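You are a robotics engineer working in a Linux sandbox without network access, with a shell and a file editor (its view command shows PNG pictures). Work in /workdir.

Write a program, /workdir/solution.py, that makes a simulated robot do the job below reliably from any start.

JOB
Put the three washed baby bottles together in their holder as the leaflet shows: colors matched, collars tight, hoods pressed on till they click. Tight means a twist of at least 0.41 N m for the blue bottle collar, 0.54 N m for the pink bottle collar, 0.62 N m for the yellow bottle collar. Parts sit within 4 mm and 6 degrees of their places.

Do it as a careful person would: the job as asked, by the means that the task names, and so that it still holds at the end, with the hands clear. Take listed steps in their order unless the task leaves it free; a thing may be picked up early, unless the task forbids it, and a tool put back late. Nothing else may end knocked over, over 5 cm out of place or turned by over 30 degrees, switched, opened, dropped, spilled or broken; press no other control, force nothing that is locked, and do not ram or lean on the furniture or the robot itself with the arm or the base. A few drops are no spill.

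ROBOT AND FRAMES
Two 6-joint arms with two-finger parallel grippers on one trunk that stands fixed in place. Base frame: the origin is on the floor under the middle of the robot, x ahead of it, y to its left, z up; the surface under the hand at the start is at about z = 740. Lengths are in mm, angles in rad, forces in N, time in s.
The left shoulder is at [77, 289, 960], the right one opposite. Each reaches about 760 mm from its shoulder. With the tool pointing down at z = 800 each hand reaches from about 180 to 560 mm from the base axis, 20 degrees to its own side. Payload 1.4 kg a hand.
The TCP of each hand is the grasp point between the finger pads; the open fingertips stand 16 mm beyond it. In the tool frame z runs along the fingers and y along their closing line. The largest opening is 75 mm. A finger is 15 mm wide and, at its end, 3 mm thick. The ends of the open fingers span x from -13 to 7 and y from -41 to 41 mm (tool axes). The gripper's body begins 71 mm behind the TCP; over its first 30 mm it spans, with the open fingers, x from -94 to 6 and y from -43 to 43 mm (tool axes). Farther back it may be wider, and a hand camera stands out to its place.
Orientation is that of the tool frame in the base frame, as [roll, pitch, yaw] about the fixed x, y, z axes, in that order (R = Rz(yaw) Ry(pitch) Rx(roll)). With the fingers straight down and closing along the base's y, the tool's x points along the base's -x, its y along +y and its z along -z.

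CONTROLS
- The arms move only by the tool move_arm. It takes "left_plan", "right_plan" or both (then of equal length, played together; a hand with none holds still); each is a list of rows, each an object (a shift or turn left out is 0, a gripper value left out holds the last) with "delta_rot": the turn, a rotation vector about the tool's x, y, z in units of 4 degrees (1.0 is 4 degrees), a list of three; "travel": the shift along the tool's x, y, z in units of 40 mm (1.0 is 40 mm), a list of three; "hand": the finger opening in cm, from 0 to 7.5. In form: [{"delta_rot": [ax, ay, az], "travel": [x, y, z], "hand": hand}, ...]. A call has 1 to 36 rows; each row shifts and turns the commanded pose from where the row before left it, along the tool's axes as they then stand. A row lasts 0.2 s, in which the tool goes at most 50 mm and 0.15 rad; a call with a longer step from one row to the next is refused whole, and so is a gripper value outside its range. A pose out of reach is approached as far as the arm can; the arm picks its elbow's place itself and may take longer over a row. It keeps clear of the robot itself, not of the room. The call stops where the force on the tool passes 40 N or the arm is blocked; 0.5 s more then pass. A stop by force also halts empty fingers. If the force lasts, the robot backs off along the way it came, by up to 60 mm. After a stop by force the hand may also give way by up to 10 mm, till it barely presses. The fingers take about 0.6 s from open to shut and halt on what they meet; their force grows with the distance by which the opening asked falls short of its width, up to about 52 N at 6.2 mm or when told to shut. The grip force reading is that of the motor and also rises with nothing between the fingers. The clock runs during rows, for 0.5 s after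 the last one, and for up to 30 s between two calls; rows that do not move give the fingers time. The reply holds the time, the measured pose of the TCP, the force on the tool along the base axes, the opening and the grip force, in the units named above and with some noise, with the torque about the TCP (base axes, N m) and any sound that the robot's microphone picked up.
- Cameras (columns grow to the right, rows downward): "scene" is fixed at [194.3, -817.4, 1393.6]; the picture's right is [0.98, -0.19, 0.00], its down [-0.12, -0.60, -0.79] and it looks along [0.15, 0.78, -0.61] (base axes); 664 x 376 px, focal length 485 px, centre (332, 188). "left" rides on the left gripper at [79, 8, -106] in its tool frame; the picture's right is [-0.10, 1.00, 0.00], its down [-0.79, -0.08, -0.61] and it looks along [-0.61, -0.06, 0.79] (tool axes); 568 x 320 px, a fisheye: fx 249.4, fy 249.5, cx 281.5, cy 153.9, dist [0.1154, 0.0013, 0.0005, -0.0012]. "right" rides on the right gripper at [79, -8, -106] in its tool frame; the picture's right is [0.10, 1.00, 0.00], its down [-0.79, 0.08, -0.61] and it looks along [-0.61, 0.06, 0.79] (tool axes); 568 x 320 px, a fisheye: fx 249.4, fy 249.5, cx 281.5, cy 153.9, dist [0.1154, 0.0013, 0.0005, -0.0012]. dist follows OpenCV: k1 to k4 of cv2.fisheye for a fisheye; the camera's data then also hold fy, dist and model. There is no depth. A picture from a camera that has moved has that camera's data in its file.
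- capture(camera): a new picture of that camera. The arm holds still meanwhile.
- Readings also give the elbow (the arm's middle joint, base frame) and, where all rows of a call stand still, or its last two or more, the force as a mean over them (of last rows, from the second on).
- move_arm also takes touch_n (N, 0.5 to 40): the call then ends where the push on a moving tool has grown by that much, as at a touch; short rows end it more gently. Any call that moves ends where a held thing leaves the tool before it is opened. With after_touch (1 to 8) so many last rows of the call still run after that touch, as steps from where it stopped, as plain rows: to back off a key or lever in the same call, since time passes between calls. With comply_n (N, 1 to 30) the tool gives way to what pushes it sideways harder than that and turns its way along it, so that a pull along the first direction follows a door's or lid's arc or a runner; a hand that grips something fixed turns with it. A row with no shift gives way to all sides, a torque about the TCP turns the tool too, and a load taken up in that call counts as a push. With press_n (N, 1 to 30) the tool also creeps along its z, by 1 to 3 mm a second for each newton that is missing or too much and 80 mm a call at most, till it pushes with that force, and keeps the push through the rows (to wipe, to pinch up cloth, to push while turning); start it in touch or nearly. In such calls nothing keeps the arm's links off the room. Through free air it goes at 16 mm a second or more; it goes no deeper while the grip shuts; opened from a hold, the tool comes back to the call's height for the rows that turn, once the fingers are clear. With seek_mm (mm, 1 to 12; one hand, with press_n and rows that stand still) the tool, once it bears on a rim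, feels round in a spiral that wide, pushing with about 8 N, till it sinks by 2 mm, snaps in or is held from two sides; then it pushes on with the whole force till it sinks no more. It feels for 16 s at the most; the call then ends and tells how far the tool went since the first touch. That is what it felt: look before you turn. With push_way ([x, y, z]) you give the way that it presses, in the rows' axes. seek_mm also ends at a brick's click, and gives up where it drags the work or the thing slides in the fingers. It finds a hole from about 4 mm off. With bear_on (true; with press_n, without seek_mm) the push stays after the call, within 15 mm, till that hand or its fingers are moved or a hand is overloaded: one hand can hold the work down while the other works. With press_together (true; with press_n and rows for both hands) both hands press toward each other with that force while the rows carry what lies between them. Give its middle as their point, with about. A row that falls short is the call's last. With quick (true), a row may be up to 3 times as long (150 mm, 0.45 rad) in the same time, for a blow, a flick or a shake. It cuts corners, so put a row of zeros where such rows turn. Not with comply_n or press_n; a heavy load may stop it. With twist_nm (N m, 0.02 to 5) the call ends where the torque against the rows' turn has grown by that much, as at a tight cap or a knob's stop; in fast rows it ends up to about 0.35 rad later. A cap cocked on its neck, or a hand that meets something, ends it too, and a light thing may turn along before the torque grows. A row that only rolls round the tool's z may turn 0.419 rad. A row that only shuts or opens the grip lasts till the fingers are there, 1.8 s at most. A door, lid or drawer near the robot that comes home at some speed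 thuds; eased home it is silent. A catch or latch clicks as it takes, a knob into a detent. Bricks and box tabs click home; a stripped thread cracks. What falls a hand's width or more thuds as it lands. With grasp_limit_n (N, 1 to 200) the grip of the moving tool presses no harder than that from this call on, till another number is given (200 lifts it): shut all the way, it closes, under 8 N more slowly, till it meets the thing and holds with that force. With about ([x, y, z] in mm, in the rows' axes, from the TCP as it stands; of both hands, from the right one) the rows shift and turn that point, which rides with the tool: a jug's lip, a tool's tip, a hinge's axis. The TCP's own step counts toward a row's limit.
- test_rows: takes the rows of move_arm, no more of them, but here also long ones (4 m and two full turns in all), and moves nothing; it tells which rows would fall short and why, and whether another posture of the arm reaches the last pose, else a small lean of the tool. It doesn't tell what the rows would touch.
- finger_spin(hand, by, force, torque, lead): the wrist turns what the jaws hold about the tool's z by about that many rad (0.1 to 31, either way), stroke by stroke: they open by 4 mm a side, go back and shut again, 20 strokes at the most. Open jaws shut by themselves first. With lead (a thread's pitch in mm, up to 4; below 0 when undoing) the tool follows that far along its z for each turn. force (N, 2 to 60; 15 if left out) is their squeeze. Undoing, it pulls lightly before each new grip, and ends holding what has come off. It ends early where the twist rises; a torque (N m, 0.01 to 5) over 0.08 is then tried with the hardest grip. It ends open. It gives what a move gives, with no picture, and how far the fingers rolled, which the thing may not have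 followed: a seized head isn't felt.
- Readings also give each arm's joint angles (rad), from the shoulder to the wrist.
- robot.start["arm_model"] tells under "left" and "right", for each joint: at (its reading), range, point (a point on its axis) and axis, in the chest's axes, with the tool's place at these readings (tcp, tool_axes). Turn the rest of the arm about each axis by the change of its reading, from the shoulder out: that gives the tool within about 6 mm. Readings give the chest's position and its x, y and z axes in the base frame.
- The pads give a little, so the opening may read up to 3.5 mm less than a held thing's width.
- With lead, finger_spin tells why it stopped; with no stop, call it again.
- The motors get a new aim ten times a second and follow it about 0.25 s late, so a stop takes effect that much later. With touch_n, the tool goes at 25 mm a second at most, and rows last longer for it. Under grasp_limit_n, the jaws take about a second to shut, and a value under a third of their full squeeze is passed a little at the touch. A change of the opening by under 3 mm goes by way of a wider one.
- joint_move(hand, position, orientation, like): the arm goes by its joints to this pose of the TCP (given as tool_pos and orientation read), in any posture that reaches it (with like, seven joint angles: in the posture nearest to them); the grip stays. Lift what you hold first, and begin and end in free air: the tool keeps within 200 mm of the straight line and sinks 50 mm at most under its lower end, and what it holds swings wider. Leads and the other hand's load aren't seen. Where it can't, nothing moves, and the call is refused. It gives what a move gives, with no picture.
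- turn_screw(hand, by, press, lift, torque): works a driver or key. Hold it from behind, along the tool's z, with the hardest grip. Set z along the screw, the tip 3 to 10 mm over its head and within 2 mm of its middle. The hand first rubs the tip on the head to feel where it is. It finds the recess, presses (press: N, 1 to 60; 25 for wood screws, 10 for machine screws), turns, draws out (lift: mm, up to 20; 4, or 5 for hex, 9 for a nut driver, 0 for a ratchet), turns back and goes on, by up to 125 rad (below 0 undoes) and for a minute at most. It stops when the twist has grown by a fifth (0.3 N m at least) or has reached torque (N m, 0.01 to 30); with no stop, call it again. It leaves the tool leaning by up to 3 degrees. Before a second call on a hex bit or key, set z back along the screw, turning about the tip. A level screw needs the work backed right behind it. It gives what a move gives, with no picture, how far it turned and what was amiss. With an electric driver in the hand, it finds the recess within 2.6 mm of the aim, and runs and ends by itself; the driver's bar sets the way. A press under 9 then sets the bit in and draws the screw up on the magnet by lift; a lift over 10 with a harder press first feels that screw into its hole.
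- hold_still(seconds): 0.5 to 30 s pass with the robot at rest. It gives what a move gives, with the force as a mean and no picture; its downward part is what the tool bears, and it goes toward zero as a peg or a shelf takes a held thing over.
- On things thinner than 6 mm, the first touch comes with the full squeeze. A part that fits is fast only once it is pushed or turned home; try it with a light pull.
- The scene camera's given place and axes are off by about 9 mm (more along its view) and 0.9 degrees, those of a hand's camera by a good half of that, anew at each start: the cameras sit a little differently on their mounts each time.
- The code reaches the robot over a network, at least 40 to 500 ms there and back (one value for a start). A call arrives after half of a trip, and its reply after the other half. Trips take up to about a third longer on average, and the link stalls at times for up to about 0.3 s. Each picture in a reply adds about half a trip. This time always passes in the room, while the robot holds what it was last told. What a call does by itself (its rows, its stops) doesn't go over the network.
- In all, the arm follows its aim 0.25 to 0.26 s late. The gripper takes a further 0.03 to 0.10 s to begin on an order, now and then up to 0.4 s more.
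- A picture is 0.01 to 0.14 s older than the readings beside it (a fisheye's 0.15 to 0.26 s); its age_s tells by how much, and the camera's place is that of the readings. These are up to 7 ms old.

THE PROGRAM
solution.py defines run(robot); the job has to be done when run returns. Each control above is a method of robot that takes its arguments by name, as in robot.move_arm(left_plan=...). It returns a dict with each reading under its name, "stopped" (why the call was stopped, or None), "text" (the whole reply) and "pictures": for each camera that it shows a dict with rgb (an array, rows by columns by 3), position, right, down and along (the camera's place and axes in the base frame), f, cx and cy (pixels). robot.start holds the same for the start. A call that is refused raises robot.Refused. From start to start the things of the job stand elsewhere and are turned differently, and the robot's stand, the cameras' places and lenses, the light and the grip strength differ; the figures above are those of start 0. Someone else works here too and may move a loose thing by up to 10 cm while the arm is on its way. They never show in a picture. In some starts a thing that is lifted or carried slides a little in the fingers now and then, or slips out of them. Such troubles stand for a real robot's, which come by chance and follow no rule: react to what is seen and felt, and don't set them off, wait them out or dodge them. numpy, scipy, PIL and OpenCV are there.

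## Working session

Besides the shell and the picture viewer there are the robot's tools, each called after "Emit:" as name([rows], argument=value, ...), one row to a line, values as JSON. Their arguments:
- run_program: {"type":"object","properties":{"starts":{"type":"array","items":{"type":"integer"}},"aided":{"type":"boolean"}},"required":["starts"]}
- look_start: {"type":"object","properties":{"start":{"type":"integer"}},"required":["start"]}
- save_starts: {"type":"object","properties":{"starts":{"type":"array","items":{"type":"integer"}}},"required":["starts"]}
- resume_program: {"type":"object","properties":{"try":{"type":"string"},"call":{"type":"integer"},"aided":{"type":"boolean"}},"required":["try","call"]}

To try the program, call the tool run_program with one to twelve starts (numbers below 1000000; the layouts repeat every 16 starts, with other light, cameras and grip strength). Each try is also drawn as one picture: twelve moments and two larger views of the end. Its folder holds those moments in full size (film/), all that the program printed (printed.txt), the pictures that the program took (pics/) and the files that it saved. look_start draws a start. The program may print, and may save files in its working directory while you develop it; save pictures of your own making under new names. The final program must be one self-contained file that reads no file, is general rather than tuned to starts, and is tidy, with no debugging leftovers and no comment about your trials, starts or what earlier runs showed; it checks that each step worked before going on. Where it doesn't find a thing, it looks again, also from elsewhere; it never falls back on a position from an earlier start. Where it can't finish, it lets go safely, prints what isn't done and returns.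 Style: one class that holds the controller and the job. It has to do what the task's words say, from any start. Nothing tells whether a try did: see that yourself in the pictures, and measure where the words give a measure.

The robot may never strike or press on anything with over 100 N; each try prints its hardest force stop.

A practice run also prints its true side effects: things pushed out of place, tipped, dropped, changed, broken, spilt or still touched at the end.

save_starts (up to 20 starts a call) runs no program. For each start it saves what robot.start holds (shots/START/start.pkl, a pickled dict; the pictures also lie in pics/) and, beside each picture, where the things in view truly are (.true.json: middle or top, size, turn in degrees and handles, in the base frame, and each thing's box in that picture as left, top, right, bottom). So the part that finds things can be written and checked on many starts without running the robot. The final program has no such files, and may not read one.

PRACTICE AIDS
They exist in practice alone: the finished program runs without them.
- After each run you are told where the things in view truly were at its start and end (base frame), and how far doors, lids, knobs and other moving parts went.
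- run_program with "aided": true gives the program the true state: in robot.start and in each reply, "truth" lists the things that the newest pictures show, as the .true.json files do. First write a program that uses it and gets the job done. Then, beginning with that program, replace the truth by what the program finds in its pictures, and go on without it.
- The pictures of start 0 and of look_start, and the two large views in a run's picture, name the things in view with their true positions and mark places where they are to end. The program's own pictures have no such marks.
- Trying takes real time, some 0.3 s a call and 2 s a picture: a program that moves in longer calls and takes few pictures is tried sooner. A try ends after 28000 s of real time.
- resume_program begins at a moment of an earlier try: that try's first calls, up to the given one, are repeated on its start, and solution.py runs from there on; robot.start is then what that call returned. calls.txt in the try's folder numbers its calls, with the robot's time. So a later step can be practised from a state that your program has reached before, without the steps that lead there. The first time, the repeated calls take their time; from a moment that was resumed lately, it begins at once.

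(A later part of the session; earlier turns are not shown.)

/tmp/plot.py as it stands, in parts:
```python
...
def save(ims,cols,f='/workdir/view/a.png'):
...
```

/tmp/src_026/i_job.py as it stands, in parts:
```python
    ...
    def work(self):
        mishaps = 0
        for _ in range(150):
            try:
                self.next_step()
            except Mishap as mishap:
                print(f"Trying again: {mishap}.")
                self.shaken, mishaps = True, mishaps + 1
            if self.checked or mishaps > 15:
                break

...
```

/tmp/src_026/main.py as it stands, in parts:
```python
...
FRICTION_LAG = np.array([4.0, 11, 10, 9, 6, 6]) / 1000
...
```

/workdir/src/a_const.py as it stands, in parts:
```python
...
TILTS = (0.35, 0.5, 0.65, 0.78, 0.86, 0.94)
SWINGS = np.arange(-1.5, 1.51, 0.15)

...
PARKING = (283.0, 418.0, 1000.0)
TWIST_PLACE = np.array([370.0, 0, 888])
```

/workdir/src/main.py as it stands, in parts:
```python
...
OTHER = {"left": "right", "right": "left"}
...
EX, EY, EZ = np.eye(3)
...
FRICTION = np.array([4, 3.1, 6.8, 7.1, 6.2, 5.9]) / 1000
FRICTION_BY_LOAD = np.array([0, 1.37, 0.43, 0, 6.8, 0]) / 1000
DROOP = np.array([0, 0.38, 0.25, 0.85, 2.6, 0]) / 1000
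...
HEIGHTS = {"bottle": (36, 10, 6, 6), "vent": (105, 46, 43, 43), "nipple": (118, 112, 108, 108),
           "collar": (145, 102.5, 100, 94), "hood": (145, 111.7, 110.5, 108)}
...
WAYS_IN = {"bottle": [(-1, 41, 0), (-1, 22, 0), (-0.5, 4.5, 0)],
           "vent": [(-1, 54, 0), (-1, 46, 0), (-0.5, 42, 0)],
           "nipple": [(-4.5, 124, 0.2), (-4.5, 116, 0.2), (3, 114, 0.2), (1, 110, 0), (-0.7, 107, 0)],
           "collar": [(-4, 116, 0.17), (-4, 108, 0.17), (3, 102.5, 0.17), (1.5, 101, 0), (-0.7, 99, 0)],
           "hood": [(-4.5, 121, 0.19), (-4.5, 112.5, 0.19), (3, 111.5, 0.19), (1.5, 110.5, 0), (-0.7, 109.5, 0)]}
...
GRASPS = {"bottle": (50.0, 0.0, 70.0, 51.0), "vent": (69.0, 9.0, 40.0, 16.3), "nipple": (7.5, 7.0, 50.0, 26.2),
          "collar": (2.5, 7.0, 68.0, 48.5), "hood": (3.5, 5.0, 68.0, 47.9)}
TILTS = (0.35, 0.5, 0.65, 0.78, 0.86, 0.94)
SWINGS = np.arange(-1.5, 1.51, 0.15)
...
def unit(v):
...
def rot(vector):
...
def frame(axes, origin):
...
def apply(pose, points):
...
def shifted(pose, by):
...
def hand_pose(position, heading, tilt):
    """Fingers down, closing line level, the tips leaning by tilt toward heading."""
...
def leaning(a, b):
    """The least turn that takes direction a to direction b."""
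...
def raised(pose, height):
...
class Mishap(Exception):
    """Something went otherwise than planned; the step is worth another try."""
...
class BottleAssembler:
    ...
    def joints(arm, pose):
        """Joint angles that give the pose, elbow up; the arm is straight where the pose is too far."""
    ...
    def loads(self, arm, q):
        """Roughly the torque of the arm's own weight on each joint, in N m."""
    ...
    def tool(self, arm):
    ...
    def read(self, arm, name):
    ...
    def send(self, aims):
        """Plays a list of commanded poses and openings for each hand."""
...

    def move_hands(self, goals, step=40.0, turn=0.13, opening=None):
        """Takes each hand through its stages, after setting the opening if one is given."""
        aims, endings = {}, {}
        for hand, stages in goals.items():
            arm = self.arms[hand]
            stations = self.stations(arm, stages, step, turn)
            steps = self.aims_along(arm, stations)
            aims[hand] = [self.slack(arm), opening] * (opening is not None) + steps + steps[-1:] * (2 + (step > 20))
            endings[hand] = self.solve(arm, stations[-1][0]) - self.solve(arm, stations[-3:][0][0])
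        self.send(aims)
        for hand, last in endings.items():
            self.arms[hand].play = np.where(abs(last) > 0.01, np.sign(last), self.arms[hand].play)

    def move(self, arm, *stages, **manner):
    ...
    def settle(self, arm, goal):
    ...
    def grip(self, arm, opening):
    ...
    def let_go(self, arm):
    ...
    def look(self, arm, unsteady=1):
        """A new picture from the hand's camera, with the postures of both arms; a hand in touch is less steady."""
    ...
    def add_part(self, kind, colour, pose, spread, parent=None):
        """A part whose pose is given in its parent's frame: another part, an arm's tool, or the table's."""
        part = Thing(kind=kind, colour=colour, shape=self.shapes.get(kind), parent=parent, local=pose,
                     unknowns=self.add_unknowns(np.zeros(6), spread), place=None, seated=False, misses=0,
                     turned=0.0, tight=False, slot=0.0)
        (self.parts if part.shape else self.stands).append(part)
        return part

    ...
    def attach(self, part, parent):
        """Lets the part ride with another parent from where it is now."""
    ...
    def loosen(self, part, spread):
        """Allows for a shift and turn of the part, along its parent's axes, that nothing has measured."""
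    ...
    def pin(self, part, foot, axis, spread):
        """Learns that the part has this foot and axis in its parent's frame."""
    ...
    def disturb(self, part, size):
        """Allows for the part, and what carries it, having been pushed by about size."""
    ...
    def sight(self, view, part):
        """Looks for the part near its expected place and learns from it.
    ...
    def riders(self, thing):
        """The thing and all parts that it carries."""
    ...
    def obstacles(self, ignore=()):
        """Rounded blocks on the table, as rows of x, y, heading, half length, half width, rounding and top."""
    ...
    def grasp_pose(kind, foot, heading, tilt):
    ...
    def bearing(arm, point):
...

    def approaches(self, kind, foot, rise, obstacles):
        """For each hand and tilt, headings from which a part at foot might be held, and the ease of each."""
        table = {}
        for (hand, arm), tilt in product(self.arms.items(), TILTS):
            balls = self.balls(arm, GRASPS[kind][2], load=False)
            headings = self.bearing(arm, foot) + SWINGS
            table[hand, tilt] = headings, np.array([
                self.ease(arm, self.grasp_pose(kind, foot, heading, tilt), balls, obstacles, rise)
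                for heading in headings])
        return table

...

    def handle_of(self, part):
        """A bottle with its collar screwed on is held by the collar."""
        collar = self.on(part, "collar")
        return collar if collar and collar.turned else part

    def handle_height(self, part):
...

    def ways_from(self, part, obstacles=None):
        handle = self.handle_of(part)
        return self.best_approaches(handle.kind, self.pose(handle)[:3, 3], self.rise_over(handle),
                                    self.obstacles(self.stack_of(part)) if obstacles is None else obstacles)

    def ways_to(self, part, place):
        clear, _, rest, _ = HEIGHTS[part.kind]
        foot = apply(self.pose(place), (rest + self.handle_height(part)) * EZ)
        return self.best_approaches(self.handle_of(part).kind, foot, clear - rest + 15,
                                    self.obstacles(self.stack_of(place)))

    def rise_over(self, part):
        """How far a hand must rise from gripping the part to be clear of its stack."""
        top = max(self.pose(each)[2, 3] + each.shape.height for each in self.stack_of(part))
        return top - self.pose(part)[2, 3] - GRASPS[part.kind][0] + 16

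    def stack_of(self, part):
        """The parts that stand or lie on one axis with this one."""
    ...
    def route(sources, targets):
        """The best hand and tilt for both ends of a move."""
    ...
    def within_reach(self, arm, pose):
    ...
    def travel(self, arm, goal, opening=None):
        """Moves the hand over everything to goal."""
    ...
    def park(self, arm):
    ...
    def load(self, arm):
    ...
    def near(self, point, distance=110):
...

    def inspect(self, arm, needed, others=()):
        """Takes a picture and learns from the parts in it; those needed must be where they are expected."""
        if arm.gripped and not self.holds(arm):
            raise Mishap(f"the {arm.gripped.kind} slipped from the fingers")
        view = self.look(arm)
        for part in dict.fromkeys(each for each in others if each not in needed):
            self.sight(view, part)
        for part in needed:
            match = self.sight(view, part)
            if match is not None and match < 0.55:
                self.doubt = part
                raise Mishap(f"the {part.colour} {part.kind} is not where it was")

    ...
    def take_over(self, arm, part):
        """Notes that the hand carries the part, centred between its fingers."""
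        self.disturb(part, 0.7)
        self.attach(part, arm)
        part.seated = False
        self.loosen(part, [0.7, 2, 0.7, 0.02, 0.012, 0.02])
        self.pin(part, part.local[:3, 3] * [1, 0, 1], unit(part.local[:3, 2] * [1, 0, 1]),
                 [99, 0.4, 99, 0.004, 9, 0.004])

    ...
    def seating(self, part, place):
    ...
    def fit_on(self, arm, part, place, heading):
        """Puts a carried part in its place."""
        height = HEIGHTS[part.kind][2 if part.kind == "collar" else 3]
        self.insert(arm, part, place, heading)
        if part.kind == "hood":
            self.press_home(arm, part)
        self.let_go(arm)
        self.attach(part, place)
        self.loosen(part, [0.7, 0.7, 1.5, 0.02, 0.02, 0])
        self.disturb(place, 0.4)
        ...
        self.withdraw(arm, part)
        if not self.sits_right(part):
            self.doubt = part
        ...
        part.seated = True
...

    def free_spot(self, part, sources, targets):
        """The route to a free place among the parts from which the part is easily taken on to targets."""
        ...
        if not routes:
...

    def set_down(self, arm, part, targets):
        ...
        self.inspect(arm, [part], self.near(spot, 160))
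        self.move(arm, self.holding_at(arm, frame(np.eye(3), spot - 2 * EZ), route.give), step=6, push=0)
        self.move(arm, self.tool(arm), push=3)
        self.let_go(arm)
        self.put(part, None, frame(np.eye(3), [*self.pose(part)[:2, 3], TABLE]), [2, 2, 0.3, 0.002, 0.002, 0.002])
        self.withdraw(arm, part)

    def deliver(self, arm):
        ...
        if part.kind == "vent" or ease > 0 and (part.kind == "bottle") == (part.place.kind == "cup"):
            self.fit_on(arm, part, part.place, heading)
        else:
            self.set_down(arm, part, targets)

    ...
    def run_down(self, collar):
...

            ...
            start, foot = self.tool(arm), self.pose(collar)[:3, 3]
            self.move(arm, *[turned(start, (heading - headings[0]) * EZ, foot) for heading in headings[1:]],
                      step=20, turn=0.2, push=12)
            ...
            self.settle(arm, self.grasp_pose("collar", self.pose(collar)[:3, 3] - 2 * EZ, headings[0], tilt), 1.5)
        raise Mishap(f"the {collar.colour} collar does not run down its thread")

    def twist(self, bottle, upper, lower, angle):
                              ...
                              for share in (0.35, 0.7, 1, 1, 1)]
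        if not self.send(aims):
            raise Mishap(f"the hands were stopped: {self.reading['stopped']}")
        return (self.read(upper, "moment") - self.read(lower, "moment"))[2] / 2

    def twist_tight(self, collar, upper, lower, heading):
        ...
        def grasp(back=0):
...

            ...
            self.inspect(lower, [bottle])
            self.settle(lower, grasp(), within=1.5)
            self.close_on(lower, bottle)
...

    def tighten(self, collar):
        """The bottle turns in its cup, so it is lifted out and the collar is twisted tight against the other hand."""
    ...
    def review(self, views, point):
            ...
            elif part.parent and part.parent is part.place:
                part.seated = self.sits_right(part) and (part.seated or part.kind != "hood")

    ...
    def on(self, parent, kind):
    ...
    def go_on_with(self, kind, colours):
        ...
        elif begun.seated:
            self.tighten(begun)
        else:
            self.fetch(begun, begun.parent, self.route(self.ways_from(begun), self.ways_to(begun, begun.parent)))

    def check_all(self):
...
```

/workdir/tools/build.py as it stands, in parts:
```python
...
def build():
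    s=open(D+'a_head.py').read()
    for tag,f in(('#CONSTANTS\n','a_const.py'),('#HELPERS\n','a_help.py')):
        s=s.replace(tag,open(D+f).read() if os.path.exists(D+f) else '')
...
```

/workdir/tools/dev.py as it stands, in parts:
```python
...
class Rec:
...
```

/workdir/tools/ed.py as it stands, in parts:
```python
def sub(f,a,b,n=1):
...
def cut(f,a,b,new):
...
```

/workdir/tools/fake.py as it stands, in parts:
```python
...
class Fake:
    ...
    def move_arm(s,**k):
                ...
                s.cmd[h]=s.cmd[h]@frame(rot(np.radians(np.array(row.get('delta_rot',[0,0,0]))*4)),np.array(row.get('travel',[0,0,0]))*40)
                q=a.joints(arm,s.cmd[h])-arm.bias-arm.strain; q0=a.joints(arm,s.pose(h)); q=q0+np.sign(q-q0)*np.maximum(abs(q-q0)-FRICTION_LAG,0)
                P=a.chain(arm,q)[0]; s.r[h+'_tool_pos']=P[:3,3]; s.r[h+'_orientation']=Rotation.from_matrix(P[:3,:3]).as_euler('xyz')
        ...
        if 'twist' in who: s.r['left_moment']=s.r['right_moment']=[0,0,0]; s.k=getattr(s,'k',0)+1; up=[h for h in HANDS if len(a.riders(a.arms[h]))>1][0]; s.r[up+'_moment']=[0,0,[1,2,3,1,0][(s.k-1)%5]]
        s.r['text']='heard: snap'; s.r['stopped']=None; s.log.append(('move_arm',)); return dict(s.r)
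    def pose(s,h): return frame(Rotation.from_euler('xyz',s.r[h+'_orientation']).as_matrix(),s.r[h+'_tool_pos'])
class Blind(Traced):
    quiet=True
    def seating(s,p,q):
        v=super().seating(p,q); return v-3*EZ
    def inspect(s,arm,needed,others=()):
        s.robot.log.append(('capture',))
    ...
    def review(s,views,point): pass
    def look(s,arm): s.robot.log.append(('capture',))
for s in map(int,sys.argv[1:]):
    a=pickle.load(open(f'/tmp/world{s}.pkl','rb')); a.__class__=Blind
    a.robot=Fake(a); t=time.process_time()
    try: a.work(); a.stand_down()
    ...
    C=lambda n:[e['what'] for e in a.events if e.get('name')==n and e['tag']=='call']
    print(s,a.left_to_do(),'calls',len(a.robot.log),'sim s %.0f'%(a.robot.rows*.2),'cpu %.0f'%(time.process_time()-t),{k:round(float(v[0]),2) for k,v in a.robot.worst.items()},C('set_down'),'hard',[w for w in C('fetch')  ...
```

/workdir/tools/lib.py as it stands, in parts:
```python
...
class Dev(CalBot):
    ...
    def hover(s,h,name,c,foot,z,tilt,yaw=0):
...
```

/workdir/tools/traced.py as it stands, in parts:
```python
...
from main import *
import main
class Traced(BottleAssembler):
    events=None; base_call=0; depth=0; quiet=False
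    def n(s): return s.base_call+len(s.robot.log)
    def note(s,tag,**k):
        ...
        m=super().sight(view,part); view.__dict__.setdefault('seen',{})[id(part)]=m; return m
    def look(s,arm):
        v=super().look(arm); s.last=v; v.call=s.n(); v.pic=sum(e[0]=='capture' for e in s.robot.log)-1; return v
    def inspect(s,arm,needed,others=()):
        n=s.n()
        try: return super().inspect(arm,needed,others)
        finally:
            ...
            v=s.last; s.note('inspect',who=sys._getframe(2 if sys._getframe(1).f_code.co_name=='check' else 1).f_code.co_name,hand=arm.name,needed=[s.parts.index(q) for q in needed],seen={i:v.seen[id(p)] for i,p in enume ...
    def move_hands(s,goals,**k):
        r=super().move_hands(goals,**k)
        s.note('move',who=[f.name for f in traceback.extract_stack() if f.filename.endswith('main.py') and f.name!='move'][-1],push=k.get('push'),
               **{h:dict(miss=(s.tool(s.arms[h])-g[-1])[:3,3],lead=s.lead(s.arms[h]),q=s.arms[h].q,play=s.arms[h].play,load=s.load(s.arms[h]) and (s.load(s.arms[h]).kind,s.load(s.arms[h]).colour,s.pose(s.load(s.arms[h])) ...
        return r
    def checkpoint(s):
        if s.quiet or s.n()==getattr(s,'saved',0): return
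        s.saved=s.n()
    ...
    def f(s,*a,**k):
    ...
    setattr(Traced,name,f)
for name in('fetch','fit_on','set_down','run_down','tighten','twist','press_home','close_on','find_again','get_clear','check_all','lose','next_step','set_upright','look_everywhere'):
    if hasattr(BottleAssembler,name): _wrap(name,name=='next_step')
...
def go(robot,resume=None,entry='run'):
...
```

```bash
cd /workdir; export PYTHONWARNINGS=ignore; python - <<'E'
import sys; sys.path.insert(0,'tools')
from ed import *
# planning: the tilt on the way in counts too, and a way that failed counts for less
cut('g_plan.py','    def approaches(','    def handle_of(','''    def approaches(self, kind, foot, rise, obstacles, rock=0.0):
        """For each hand and tilt, headings from which a part at foot might be held, and the ease of each."""
        def ease(heading):
            pose = self.grasp_pose(kind, foot, heading, tilt)
            poses = [pose] + [turned(pose, -rock * pose[:3, 1], foot)] * (rock > 0)
            return min(self.ease(arm, each, balls, obstacles, rise) for each in poses)

        table = {}
        for (hand, arm), tilt in product(self.arms.items(), TILTS):
            balls, headings = self.balls(arm, GRASPS[kind][2], load=False), self.bearing(arm, foot) + SWINGS
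            table[hand, tilt] = headings, np.array([ease(heading) for heading in headings])
        return table

    def best_approaches(self, *where):
        return {way: (ease[best], headings[best])
                for way, (headings, ease) in self.approaches(*where).items()
                for best in [(ease - 0.12 * abs(SWINGS)).argmax()]}

''')
cut('g_plan.py','    def ways_from(','    def rise_over(','''    def ways_from(self, part, obstacles=None):
        """For each hand and tilt, the ease and heading for taking a part; a way that was tried counts for less."""
        handle = self.handle_of(part)
        ways = self.best_approaches(handle.kind, self.pose(handle)[:3, 3], self.rise_over(handle),
                                    self.obstacles(self.stack_of(part)) if obstacles is None else obstacles)
        return {way: (ease - 0.15 * handle.tried[way], heading) for way, (ease, heading) in ways.items()}

    def ways_to(self, part, place):
        clear, _, rest, _ = HEIGHTS[part.kind]
        foot = apply(self.pose(place), (rest + self.handle_height(part)) * EZ)
        return self.best_approaches(self.handle_of(part).kind, foot, clear - rest + 15,
                                    self.obstacles(self.stack_of(place)), WAYS_IN[part.kind][0][2])

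''')
sub('e_parts.py','''place=None, seated=False, misses=0,
                     turned=0.0, tight=False, slot=0.0)''','''place=None, seated=False, tried=Counter(),
                     turned=0.0, tight=False, clicked=False, slot=0.0)''')
cut('h_handle.py','    def inspect(','    def free_spot(','''    def inspect(self, arm, needed, others=(), unsteady=2):
        """Takes a picture and learns from the parts in it; those needed must be where they are expected."""
        if arm.gripped and not self.holds(arm):
            raise Mishap(f"the {arm.gripped.kind} slipped from the fingers")
        view = self.look(arm, unsteady)
        for part in dict.fromkeys(each for each in others if each not in needed):
            self.sight(view, part)
        for part in needed:
            match = self.sight(view, part)
            if match is not None and match < 0.55:
                self.doubt = part
                raise Mishap(f"the {part.colour} {part.kind} is not where it was")

    def holds(self, arm):
        return self.read(arm, "gripper_width") > GRASPS[arm.gripped.kind][3] - 4

    def close_on(self, arm, part):
        """Shuts the fingers on a part; if they catch its brim, once more a little higher."""
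        width = self.grip(arm, 0)
        if width > GRASPS[part.kind][3] + 3.5:
            self.move(arm, raised(self.tool(arm), 3.5), step=6, opening=arm.opening)
            self.disturb(part, 1)
            width = self.grip(arm, 0)
        if abs(width - GRASPS[part.kind][3]) > 3.5:
            self.disturb(part, 3)
            raise Mishap(f"the fingers closed to {width:.0f} mm on the {part.kind}")
        arm.gripped = part

    def take_over(self, arm, part):
        """Notes that the hand carries the part, centred between its fingers."""
        self.disturb(part, 0.7)
        self.attach(part, arm)
        part.seated = False
        self.loosen(part, [1.2, 2, 1.2, 0.02, 0.02, 0.02])
        self.pin(part, part.local[:3, 3] * [1, 0, 1], unit(part.local[:3, 2] * [1, 0, 1]),
                 [99, 0.4, 99, 0.004, 9, 0.004])

    def reach_for(self, arm, part, heading, tilt, deeper=0.0):
        """Brings the open fingers round a standing part."""
        def goal(rise=0.0):
            return raised(self.grasp_pose(part.kind, self.pose(part)[:3, 3], heading, tilt), rise - deeper)

        self.park(self.arms[OTHER[arm.name]])
        part.tried[arm.name, tilt] += 1
        rise, arm.tilt = self.rise_over(part) + deeper, tilt
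        self.travel(arm, goal(rise), GRASPS[part.kind][2])
        self.inspect(arm, [part], self.near(self.pose(part)[:3, 3]))
        self.move(arm, goal(rise - 10), goal(), step=12)
        self.inspect(arm, [part])
        self.settle(arm, goal())

    def fetch(self, part, place, route):
        """Picks up a part that is meant for place."""
        arm, handle = self.arms[route.hand], self.handle_of(part)
        self.reach_for(arm, handle, route.take, route.tilt)
        self.pick_up(arm, part, place)

    def pick_up(self, arm, part, place):
        rise = 20 + (0 if part.parent is None else 50 if part.kind == "vent" else 25)
        self.close_on(arm, self.handle_of(part))
        self.take_over(arm, part)
        part.place = place
        self.inspect(arm, [part], unsteady=4)
        self.move(arm, self.within_reach(arm, raised(self.tool(arm), rise)), step=12)

    def holding_at(self, arm, target, heading):
        """The hand's pose at which the part that it carries has the target's foot and axis."""
        held, pose = inv(self.tool(arm)) @ self.pose(self.load(arm)), hand_pose(0, heading, arm.tilt)
        axes = rot(leaning(pose[:3, :3] @ held[:3, 2], target[:3, 2])) @ pose[:3, :3]
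        return frame(axes, target[:3, 3] - axes @ held[:3, 3])

    def height_in(self, part, place):
        return apply(inv(self.pose(place)), self.pose(part)[:3, 3])[2]

    def insert(self, arm, part, place, heading):
        """Lowers a carried part into or onto its place until it rests there; the hand keeps hold of it."""
        def goal(ahead, height, tilt, aside=(0, 0)):
            pose, axes = self.pose(place), rot(heading * EZ)
            foot = apply(pose, height * EZ) + axes @ [ahead + aside[0], aside[1], 0]
            return self.holding_at(arm, frame(rot(-tilt * axes[:, 1]) @ pose[:3, :3], foot), heading)

        def check(*needed, unsteady=2):
            self.inspect(arm, needed, self.near(self.pose(place)[:3, 3]) + self.riders(part), unsteady)

        (clear, most, _, _), (hover, *way_in) = HEIGHTS[part.kind], WAYS_IN[part.kind]
        self.travel(arm, goal(0, clear + 16, 0))
        check(part, place)
        descent = [goal(-1, height, 0) for height in (clear + 6, hover[1] + 6) if hover[1] < clear]
        for aside in ((0, 0), (0, 0), (-1.5, 0), (0, 1.5), (0, -1.5), (1.5, 0)):
            self.move(arm, *descent, goal(*hover, aside), step=10, turn=0.08)
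            check(part)
            self.move(arm, goal(*hover, aside), *(goal(*step, aside) for step in way_in), 3, 0, step=5, turn=0.08)
            self.disturb(place, 0.4)
            self.disturb(part, 0.3)
            if self.height_in(part, place) < most + 1:
                check(part, unsteady=4)
                if self.height_in(part, place) < most:
                    return
            self.disturb(place, 1)
            self.disturb(part, 1.2)
            descent = [goal(0, hover[1], 0)]
        raise Mishap(f"the {part.colour} {part.kind} does not go in")

    def press_home(self, arm, hood):
        clicks = self.clicks
        for force in (20, 30):
            self.move(arm, force, 0)
            hood.clicked = self.clicks > clicks
            if hood.clicked:
                return

    def withdraw(self, arm, part):
        """Lifts the open hand off a stack and looks at the part that it has left there."""
        top = max(self.pose(each)[2, 3] + each.shape.height for each in self.stack_of(part))
        self.move(arm, self.within_reach(arm, raised(self.tool(arm), top + 25 - self.tool(arm)[2, 3])), step=15)
        self.inspect(arm, [part], self.stack_of(part))

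    def is_in(self, part):
        """Whether a part has gone into or onto its place; vent and nipple have play until the collar is on."""
        local, play = self.local(part), 5.5 if part.kind in ("vent", "nipple") else 3.5
        return norm(local[:2, 3]) < play and local[2, 3] < HEIGHTS[part.kind][1] and norm(local[:2, 2]) < 0.09

    def sits_right(self, part):
        return self.is_in(part) and (part.kind != "hood" or part.clicked or self.local(part)[2, 3] < 108.6)

    def leave_in(self, arm, part, place):
        """Lets go of a part that rests in its place, a hood after pressing it home."""
        clicks = self.clicks
        if part.kind == "hood":
            self.press_home(arm, part)
        self.let_go(arm)
        height = HEIGHTS[part.kind][3 if part.clicked else 2]
        self.attach(part, place)
        self.loosen(part, [0.7, 0.7, 1.5, 0.02, 0.02, 0])
        self.disturb(place, 1.5 if part.kind == "hood" else 0.4)
        self.pin(part, height * EZ, EZ, [0.5 if part.kind == "bottle" else 1.5] * 2 + [1.5, 0.02, 0.02, 9])
        self.withdraw(arm, part)
        part.clicked = part.kind == "hood" and (part.clicked or self.clicks > clicks)
        part.seated = self.sits_right(part)
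        if not part.seated:
            self.doubt = part
            raise Mishap(f"the {part.colour} {part.kind} does not sit right")
        part.tried.clear()
        if part.kind != "collar":
            self.pin(part, HEIGHTS[part.kind][3] * EZ, EZ, [99, 99, 0.3, 0.008, 0.008, 9])

    def press_again(self, hood, route):
        arm, bottle = self.arms[route.hand], hood.parent
        self.reach_for(arm, hood, route.take, route.tilt)
        self.close_on(arm, hood)
        self.leave_in(arm, hood, bottle)

''')
sub('h_handle.py','''spot - 2 * EZ), route.give), step=6, push=0)
        self.move(arm, self.tool(arm), push=3)
        self.let_go(arm)
''','''spot), route.give), 3, 0, step=6)
        self.let_go(arm)
        part.tried.clear()
''')
sub('h_handle.py','''            self.fit_on(arm, part, part.place, heading)
''','''            self.insert(arm, part, part.place, heading)
            self.leave_in(arm, part, part.place)
''')
cut('h_handle.py','''            self.move(arm, *[turned(start''','''        raise Mishap(f"the {collar.colour} collar does not run''','''            self.move(arm, 12, *[turned(start, (heading - headings[0]) * EZ, foot) for heading in headings[1:]], 0,
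                      step=20, turn=0.2)
            arm.gripped, collar.turned = None, collar.turned + span
            self.disturb(collar, 0.8)
            self.loosen(collar, [0, 0, 0.6, 0, 0, 0])
            self.move(arm, *[self.grasp_pose("collar", foot - 2 * EZ, heading, tilt) for heading in headings[-2::-1]],
                      step=20, turn=0.2, opening=arm.opening)
            self.inspect(arm, [collar], self.stack_of(collar))
            self.settle(arm, self.grasp_pose("collar", self.pose(collar)[:3, 3] - 2 * EZ, headings[0], tilt))
''')
sub('h_handle.py','''        if not self.send(aims):
            raise Mishap(f"the hands were stopped: {self.reading['stopped']}")
''','''        self.send(aims)
''')
sub('h_handle.py','self.settle(lower, grasp(), within=1.5)','self.settle(lower, grasp())')
sub('i_job.py','''self.sits_right(part) and (part.seated or part.kind != "hood")''','self.sits_right(part)')
sub('i_job.py','''            self.tighten(begun)
''','''            self.tighten(begun)
        elif kind == "hood" and (begun.clicked or self.is_in(begun)):
            self.press_again(begun, self.route(self.ways_from(begun), self.ways_from(begun)))
''')
sub('i_job.py','''        part.seated = False
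        self.lost''','''        part.seated = part.clicked = False
        self.lost''')
# dev tools
T='/workdir/tools/traced.py'
sub(T,'def look(s,arm):\n        v=super().look(arm)','def look(s,arm,*a):\n        v=super().look(arm,*a)')
sub(T,'def inspect(s,arm,needed,others=()):','def inspect(s,arm,needed,others=(),unsteady=2):')
sub(T,'super().inspect(arm,needed,others)','super().inspect(arm,needed,others,unsteady)')
cut(T,'    def move_hands','    def checkpoint','''    def move_hands(s,goals,**k):
        try: super().move_hands(goals,**k)
        finally:
          last=lambda h,g:([s.tool(s.arms[h])]+[x for x in g if not np.isscalar(x)])[-1]
          s.note('move',who=(['?']+[f.name for f in traceback.extract_stack() if f.filename.endswith('main.py') and f.name!='move'])[-1],push=max([0]+[x for g in goals.values() for x in g if np.isscalar(x)]),
               **{h:dict(miss=(s.tool(s.arms[h])-last(h,g))[:3,3],lead=s.joints(s.arms[h],s.arms[h].aim)-s.arms[h].q,q=s.arms[h].q,play=s.arms[h].play,load=s.load(s.arms[h]) and (s.load(s.arms[h]).kind,s.load(s.arms[h]).colour,s.pose(s.load(s.arms[h])),h)) for h,g in goals.items()},truth=s.reading.get('truth'))
''')
sub(T,"'fetch','fit_on',","'fetch','insert','press_again',")
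F='/workdir/tools/fake.py'
sub(F,"q=a.joints(arm,s.cmd[h])-arm.bias-arm.strain; q0=a.joints(arm,s.pose(h)); q=q0+np.sign(q-q0)*np.maximum(abs(q-q0)-FRICTION_LAG,0)",
 "q0=a.joints(arm,s.pose(h)); ld=a.loads(arm,q0); q=a.joints(arm,s.cmd[h])+DROOP*ld; q=q0+np.sign(q-q0)*np.maximum(abs(q-q0)-FRICTION-FRICTION_BY_LOAD*abs(ld),0)")
sub(F,"s.r['text']='heard: snap'","s.r['heard']='snap' if 'press_home' in who else None; s.most=max(getattr(s,'most',(0,0)),(max(len(v) for v in k.values())*any(w in who for w in('press_home','run_down'))*('travel' not in who),who[-4]))")
sub(F,'''    def seating(s,p,q):
        v=super().seating(p,q); return v-3*EZ
    def inspect(s,arm,needed,others=()):''','''    def height_in(s,p,q): return super().height_in(p,q)-3
    def inspect(s,arm,needed,others=(),unsteady=2):''')
sub(F,"def look(s,arm): s","def look(s,arm,*a): s")
sub(F,"len(C('fit_on')))","len(C('insert')),a.robot.most)")
sub(F,"a.__class__=Blind\n","a.__class__=Blind; a.clicks=0\n    for p in a.parts+a.stands: p.tried=Counter(); p.clicked=False\n")
E
python tools/build.py; (python tools/fake.py 0 1 2 3 4 5 6 7 > /tmp/f1.txt 2>&1 & python tools/fake.py 8 9 10 11 12 13 14 15 > /tmp/f2.txt 2>&1; wait); cat /tmp/f1.txt /tmp/f2.txt | cut -c1-520
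```

```text
1760 lines
0 TypeError("'>' not supported between instances of 'str' and 'int'") [('move_hands', 475), ('send', 408), ('move_arm', 22)]
Traceback (most recent call last):
  File "/workdir/tools/fake.py", line 39, in <module>
    print(s,a.left_to_do(),'calls',len(a.robot.log),'sim s %.0f'%(a.robot.rows*.2),'cpu %.0f'%(time.process_time()-t),{k:round(float(v[0]),2) for k,v in a.robot.worst.items()},C('set_down'),'hard',[w for w in C('fetch') if float(w.split()[-1])<.35],len(C('insert')),a.robot.most)
                                                                                                                                                                                                                                                                          ^^^^^^^^^^^^
AttributeError: 'Fake' object has no attribute 'most'. Did you mean: 'worst'?
8 TypeError("'>' not supported between instances of 'str' and 'int'") [('move_hands', 475), ('send', 408), ('move_arm', 22)]
Traceback (most recent call last):
  File "/workdir/tools/fake.py", line 39, in <module>
    print(s,a.left_to_do(),'calls',len(a.robot.log),'sim s %.0f'%(a.robot.rows*.2),'cpu %.0f'%(time.process_time()-t),{k:round(float(v[0]),2) for k,v in a.robot.worst.items()},C('set_down'),'hard',[w for w in C('fetch') if float(w.split()[-1])<.35],len(C('insert')),a.robot.most)
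                                                                                                                                                                                                                                                                          ^^^^^^^^^^^^
AttributeError: 'Fake' object has no attribute 'most'. Did you mean: 'worst'?
```

```bash
cd /workdir; export PYTHONWARNINGS=ignore; sed -i "s/getattr(s,'most',(0,0))/getattr(s,'most',(0,''))/" tools/fake.py; (python tools/fake.py 0 1 2 3 4 5 6 7 > /tmp/f1.txt 2>&1 & python tools/fake.py 8 9 10 11 12 13 14 15 > /tmp/f2.txt 2>&1; wait); cat /tmp/f1.txt /tmp/f2.txt | cut -c1-620
```

```text
0 [] calls 420 sim s 832 cpu 43 {'park': 9.32, 'lee': 0.03, 'reach_for': 5.04, 'insert': 9.08, 'tighten': 10.47, 'twist_tight': 40.01, 'look_from': 81.29} [] hard [] 18 (34, 'run_down')
1 [] calls 428 sim s 816 cpu 45 {'park': 9.67, 'lee': 0.03, 'reach_for': 4.33, 'set_down': 25.28, 'insert': 7.46, 'tighten': 13.89, 'twist_tight': 47.93, 'look_from': 8.76} ['left amber nipple '] hard [] 18 (34, 'run_down')
2 [] calls 443 sim s 831 cpu 38 {'park': 10.01, 'lee': 0.02, 'reach_for': 4.35, 'insert': 2.65, 'tighten': 8.46, 'twist_tight': 40.23, 'look_from': 8.13} [] hard [] 18 (24, 'run_down')
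3 [] calls 422 sim s 843 cpu 40 {'park': 9.8, 'lee': 0.06, 'reach_for': 5.27, 'insert': 6.28, 'tighten': 10.09, 'twist_tight': 39.91, 'look_from': 81.12} [] hard [] 18 (34, 'run_down')
4 [] calls 414 sim s 807 cpu 37 {'park': 13.98, 'lee': 0.04, 'reach_for': 5.82, 'insert': 6.28, 'tighten': 6.35, 'twist_tight': 40.39, 'look_from': 7.61} [] hard [] 18 (34, 'run_down')
5 [] calls 432 sim s 860 cpu 39 {'park': 7.82, 'lee': 0.03, 'reach_for': 4.47, 'insert': 6.45, 'tighten': 14.5, 'twist_tight': 47.97, 'look_from': 47.15} [] hard [] 18 (29, 'run_down')
6 [] calls 460 sim s 905 cpu 43 {'park': 9.17, 'lee': 0.03, 'reach_for': 4.53, 'insert': 4.5, 'tighten': 14.13, 'twist_tight': 40.23, 'set_down': 32.06, 'look_from': 8.82} ['right blue hood '] hard ['amber nipple yellow bottle left 0.94 take -0.16 give -0.27 ease 0.18'] 19 (26, 'run_down')
7 [] calls 422 sim s 834 cpu 35 {'park': 9.73, 'lee': 0.04, 'reach_for': 4.84, 'insert': 11.38, 'tighten': 13.02, 'twist_tight': 47.84, 'look_from': 65.75} [] hard [] 18 (30, 'run_down')
8 [] calls 443 sim s 886 cpu 48 {'park': 8.82, 'lee': 0.0, 'reach_for': 4.38, 'set_down': 12.71, 'insert': 7.13, 'tighten': 11.97, 'twist_tight': 40.18, 'look_from': 8.68} ['right amber nipple '] hard ['amber nipple pink cup right 0.86 take 0.27 give 0.32 ease 0.22'] 18 (29, 'run_down')
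9 [] calls 441 sim s 847 cpu 41 {'park': 9.72, 'lee': 0.03, 'reach_for': 4.21, 'insert': 0.75, 'tighten': 14.13, 'twist_tight': 48.17, 'look_from': 64.9} [] hard [] 18 (29, 'run_down')
10 [] calls 439 sim s 871 cpu 47 {'park': 7.28, 'lee': 0.03, 'reach_for': 4.64, 'set_down': 18.16, 'insert': 7.76, 'tighten': 13.95, 'twist_tight': 47.65, 'look_from': 65.64} ['right amber nipple '] hard [] 18 (29, 'run_down')
11 [] calls 427 sim s 855 cpu 40 {'park': 9.59, 'lee': 0.03, 'reach_for': 5.94, 'insert': 4.79, 'tighten': 13.76, 'twist_tight': 48.12, 'look_from': 8.66} [] hard [] 18 (29, 'run_down')
12 [] calls 422 sim s 846 cpu 38 {'park': 9.71, 'lee': 0.03, 'reach_for': 4.92, 'insert': 7.33, 'tighten': 14.49, 'twist_tight': 40.5, 'look_from': 8.74} [] hard [] 18 (32, 'run_down')
13 [] calls 416 sim s 809 cpu 41 {'park': 9.59, 'lee': 0.03, 'reach_for': 4.73, 'insert': 4.59, 'tighten': 13.53, 'twist_tight': 48.11, 'look_from': 8.4} [] hard [] 18 (34, 'run_down')
14 [] calls 443 sim s 877 cpu 44 {'park': 7.08, 'lee': 0.03, 'reach_for': 4.51, 'set_down': 21.52, 'insert': 0.05, 'tighten': 14.47, 'twist_tight': 48.2, 'look_from': 8.42} ['left amber nipple '] hard [] 18 (30, 'run_down')
15 [] calls 474 sim s 961 cpu 39 {'park': 8.72, 'lee': 0.03, 'reach_for': 4.4, 'insert': 2.49, 'tighten': 14.23, 'twist_tight': 48.04, 'look_from': 21.92} [] hard [] 18 (29, 'run_down')
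```

```bash
cd /workdir; export PYTHONWARNINGS=ignore; python - <<'E'
import sys; sys.path.insert(0,'tools')
from ed import *
sub('a_const.py','SWINGS = np.arange(-1.5, 1.51, 0.15)','SWINGS = np.linspace(-1.54, 1.54, 23)')
sub('a_const.py','TWIST_PLACE = np.array([370.0, 0, 888])','TWIST_PLACE = np.array([370.0, 0, 888])\nMOST_MISHAPS = 20')
sub('i_job.py','mishaps > 15','mishaps > MOST_MISHAPS')
sub('/workdir/tools/traced.py','import main\n','import main\nmain.MOST_MISHAPS=7\n')
E
python tools/build.py; cat > solution.py <<'E'
import sys; sys.path.insert(0,'/workdir/tools')
from traced import *
def run(robot):
    R=Rec(robot); a=Traced(R); arm=a.arms['right']; rng=np.random.default_rng(1); np.set_printoptions(precision=1)
    T=hand_pose([520,-150,880],.3,.5); a.move(arm,T)
    def series(tag):
        M=[]
        for i in range(5):
            G=shifted(T,rng.normal(0,6,3)); a.move(arm,G,step=6); M.append((a.tool(arm)-G)[:3,3])
        print(tag,'mean',np.mean(M,0),'sd',np.std(M,0))
    series('before')
    P=a.tool(arm); t=a.reading['time_s']
    try: a.send({'right':[shifted(arm.aim,[300,0,0]),shifted(arm.aim,[300,50,0])]})
    except Mishap as m: print('mishap',m,a.reading['time_s']-t,R.log[-1][0],np.array(R.log[-1][2]['right_tool_pos'])-R.log[-2][2]['right_tool_pos'],R.log[-1][2]['time_s']-R.log[-2][2]['time_s'],R.log[-1][2]['stopped'])
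    a.move(arm,T); series('after stretch')
    try: a.move(arm,hand_pose([250,-200,790],.6,.35),hand_pose([200,-200,790],.6,.35))
    except Mishap as m: print('mishap',m,R.log[-1][0],np.array(R.log[-1][2]['right_tool_pos'])-R.log[-2][2]['right_tool_pos'],R.log[-1][2]['time_s']-R.log[-2][2]['time_s'],R.log[-1][2]['stopped'])
    a.move(arm,raised(a.tool(arm),100),T); series('after body')
    R.save()
E
```

```text
1761 lines
```

Emit:
run_program(starts=[16])

```text
start 16: the program ran to its end; ended at 38 s after 22 calls; force stops 0; side effects: none; picture: runs/028_start16/film.png
truly, at the start (base frame, mm): bottle holder middle [501.0, -95.0, 758.0], turned -89.0 degrees; blue baby bottle middle [439.0, 88.0, 792.0], turned -38.0 degrees; bottle vent middle [370.0, -307.0, 789.0], turned -80.0 degrees; bottle nipple middle [220.0, 149.0, 758.0], turned 20.0 degrees; pink baby bottle middle [583.0, 171.0, 792.0], turned -73.0 degrees; bottle vent middle [427.0, -298.0, 789.0], turned -80.0 degrees; bottle nipple middle [597.0, -29.0, 758.0], turned 174.0 degrees; yellow baby bottle middle [342.0, -176.0, 792.0], turned 7.0 degrees; bottle vent middle [484.0, -288.0, 789.0], turned -80.0 degrees; bottle nipple middle [363.0, -389.0, 758.0], turned 122.0 degrees; blue bottle collar middle [268.0, -185.0, 750.0], turned -93.0 degrees; blue bottle hood middle [257.0, -358.0, 764.0], turned -27.0 degrees; pink bottle collar middle [308.0, 111.0, 750.0], turned -109.0 degrees; pink bottle hood middle [414.0, -114.0, 764.0], turned 4.0 degrees; yellow bottle collar middle [317.0, -15.0, 750.0], turned -86.0 degrees; yellow bottle hood middle [398.0, -20.0, 764.0], turned -25.0 degrees
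truly, at the end (base frame, mm): bottle holder middle [501.0, -95.0, 758.0], turned -89.0 degrees; blue baby bottle middle [439.0, 88.0, 792.0], turned -38.0 degrees; bottle vent middle [370.0, -307.0, 789.0], turned -80.0 degrees; bottle nipple middle [220.0, 149.0, 758.0], turned 20.0 degrees; pink baby bottle middle [583.0, 171.0, 792.0], turned -73.0 degrees; bottle vent middle [427.0, -298.0, 789.0], turned -80.0 degrees; bottle nipple middle [597.0, -29.0, 758.0], turned 174.0 degrees; yellow baby bottle middle [337.0, -179.0, 792.0], turned 8.0 degrees; bottle vent middle [484.0, -288.0, 789.0], turned -80.0 degrees; bottle nipple middle [363.0, -389.0, 758.0], turned 122.0 degrees; blue bottle collar middle [268.0, -185.0, 750.0], turned -93.0 degrees; blue bottle hood middle [257.0, -358.0, 764.0], turned -27.0 degrees; pink bottle collar middle [308.0, 111.0, 750.0], turned -109.0 degrees; pink bottle hood middle [414.0, -114.0, 764.0], turned 4.0 degrees; yellow bottle collar middle [317.0, -15.0, 750.0], turned -86.0 degrees; yellow bottle hood middle [398.0, -20.0, 764.0], turned -25.0 degrees
before mean [-0.3 -0.4  0.2] sd [0.8 0.4 0.9]
mishap right hand out of reach, approached as far as the arm can 2.1999999999999993 joint_move [1.  0.6 1.4] 0.7999999999999989 None
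after stretch mean [-0.5  0.4 -1.4] sd [0.3 0.4 0.9]
mishap right hand out of reach, approached as far as the arm can joint_move [-0.2 -0.3 -0.2] 0.8000000000000007 None
after body mean [-0.7 -0.2  0.8] sd [0.7 0.8 0.3]
```

```bash
cd /workdir; cat > solution.py <<'E'
import sys; sys.path.insert(0,'/workdir/tools')
from traced import go
def run(robot): go(robot)
E
cp solution.py tools/wrapper.py; rm -rf /tmp/src_029; cp -r src /tmp/src_029; (while true; do free -m | awk '/Mem/{print $7}'; sleep 5; done > /tmp/mem.txt 2>&1 &)
```

```text
(no output)
```

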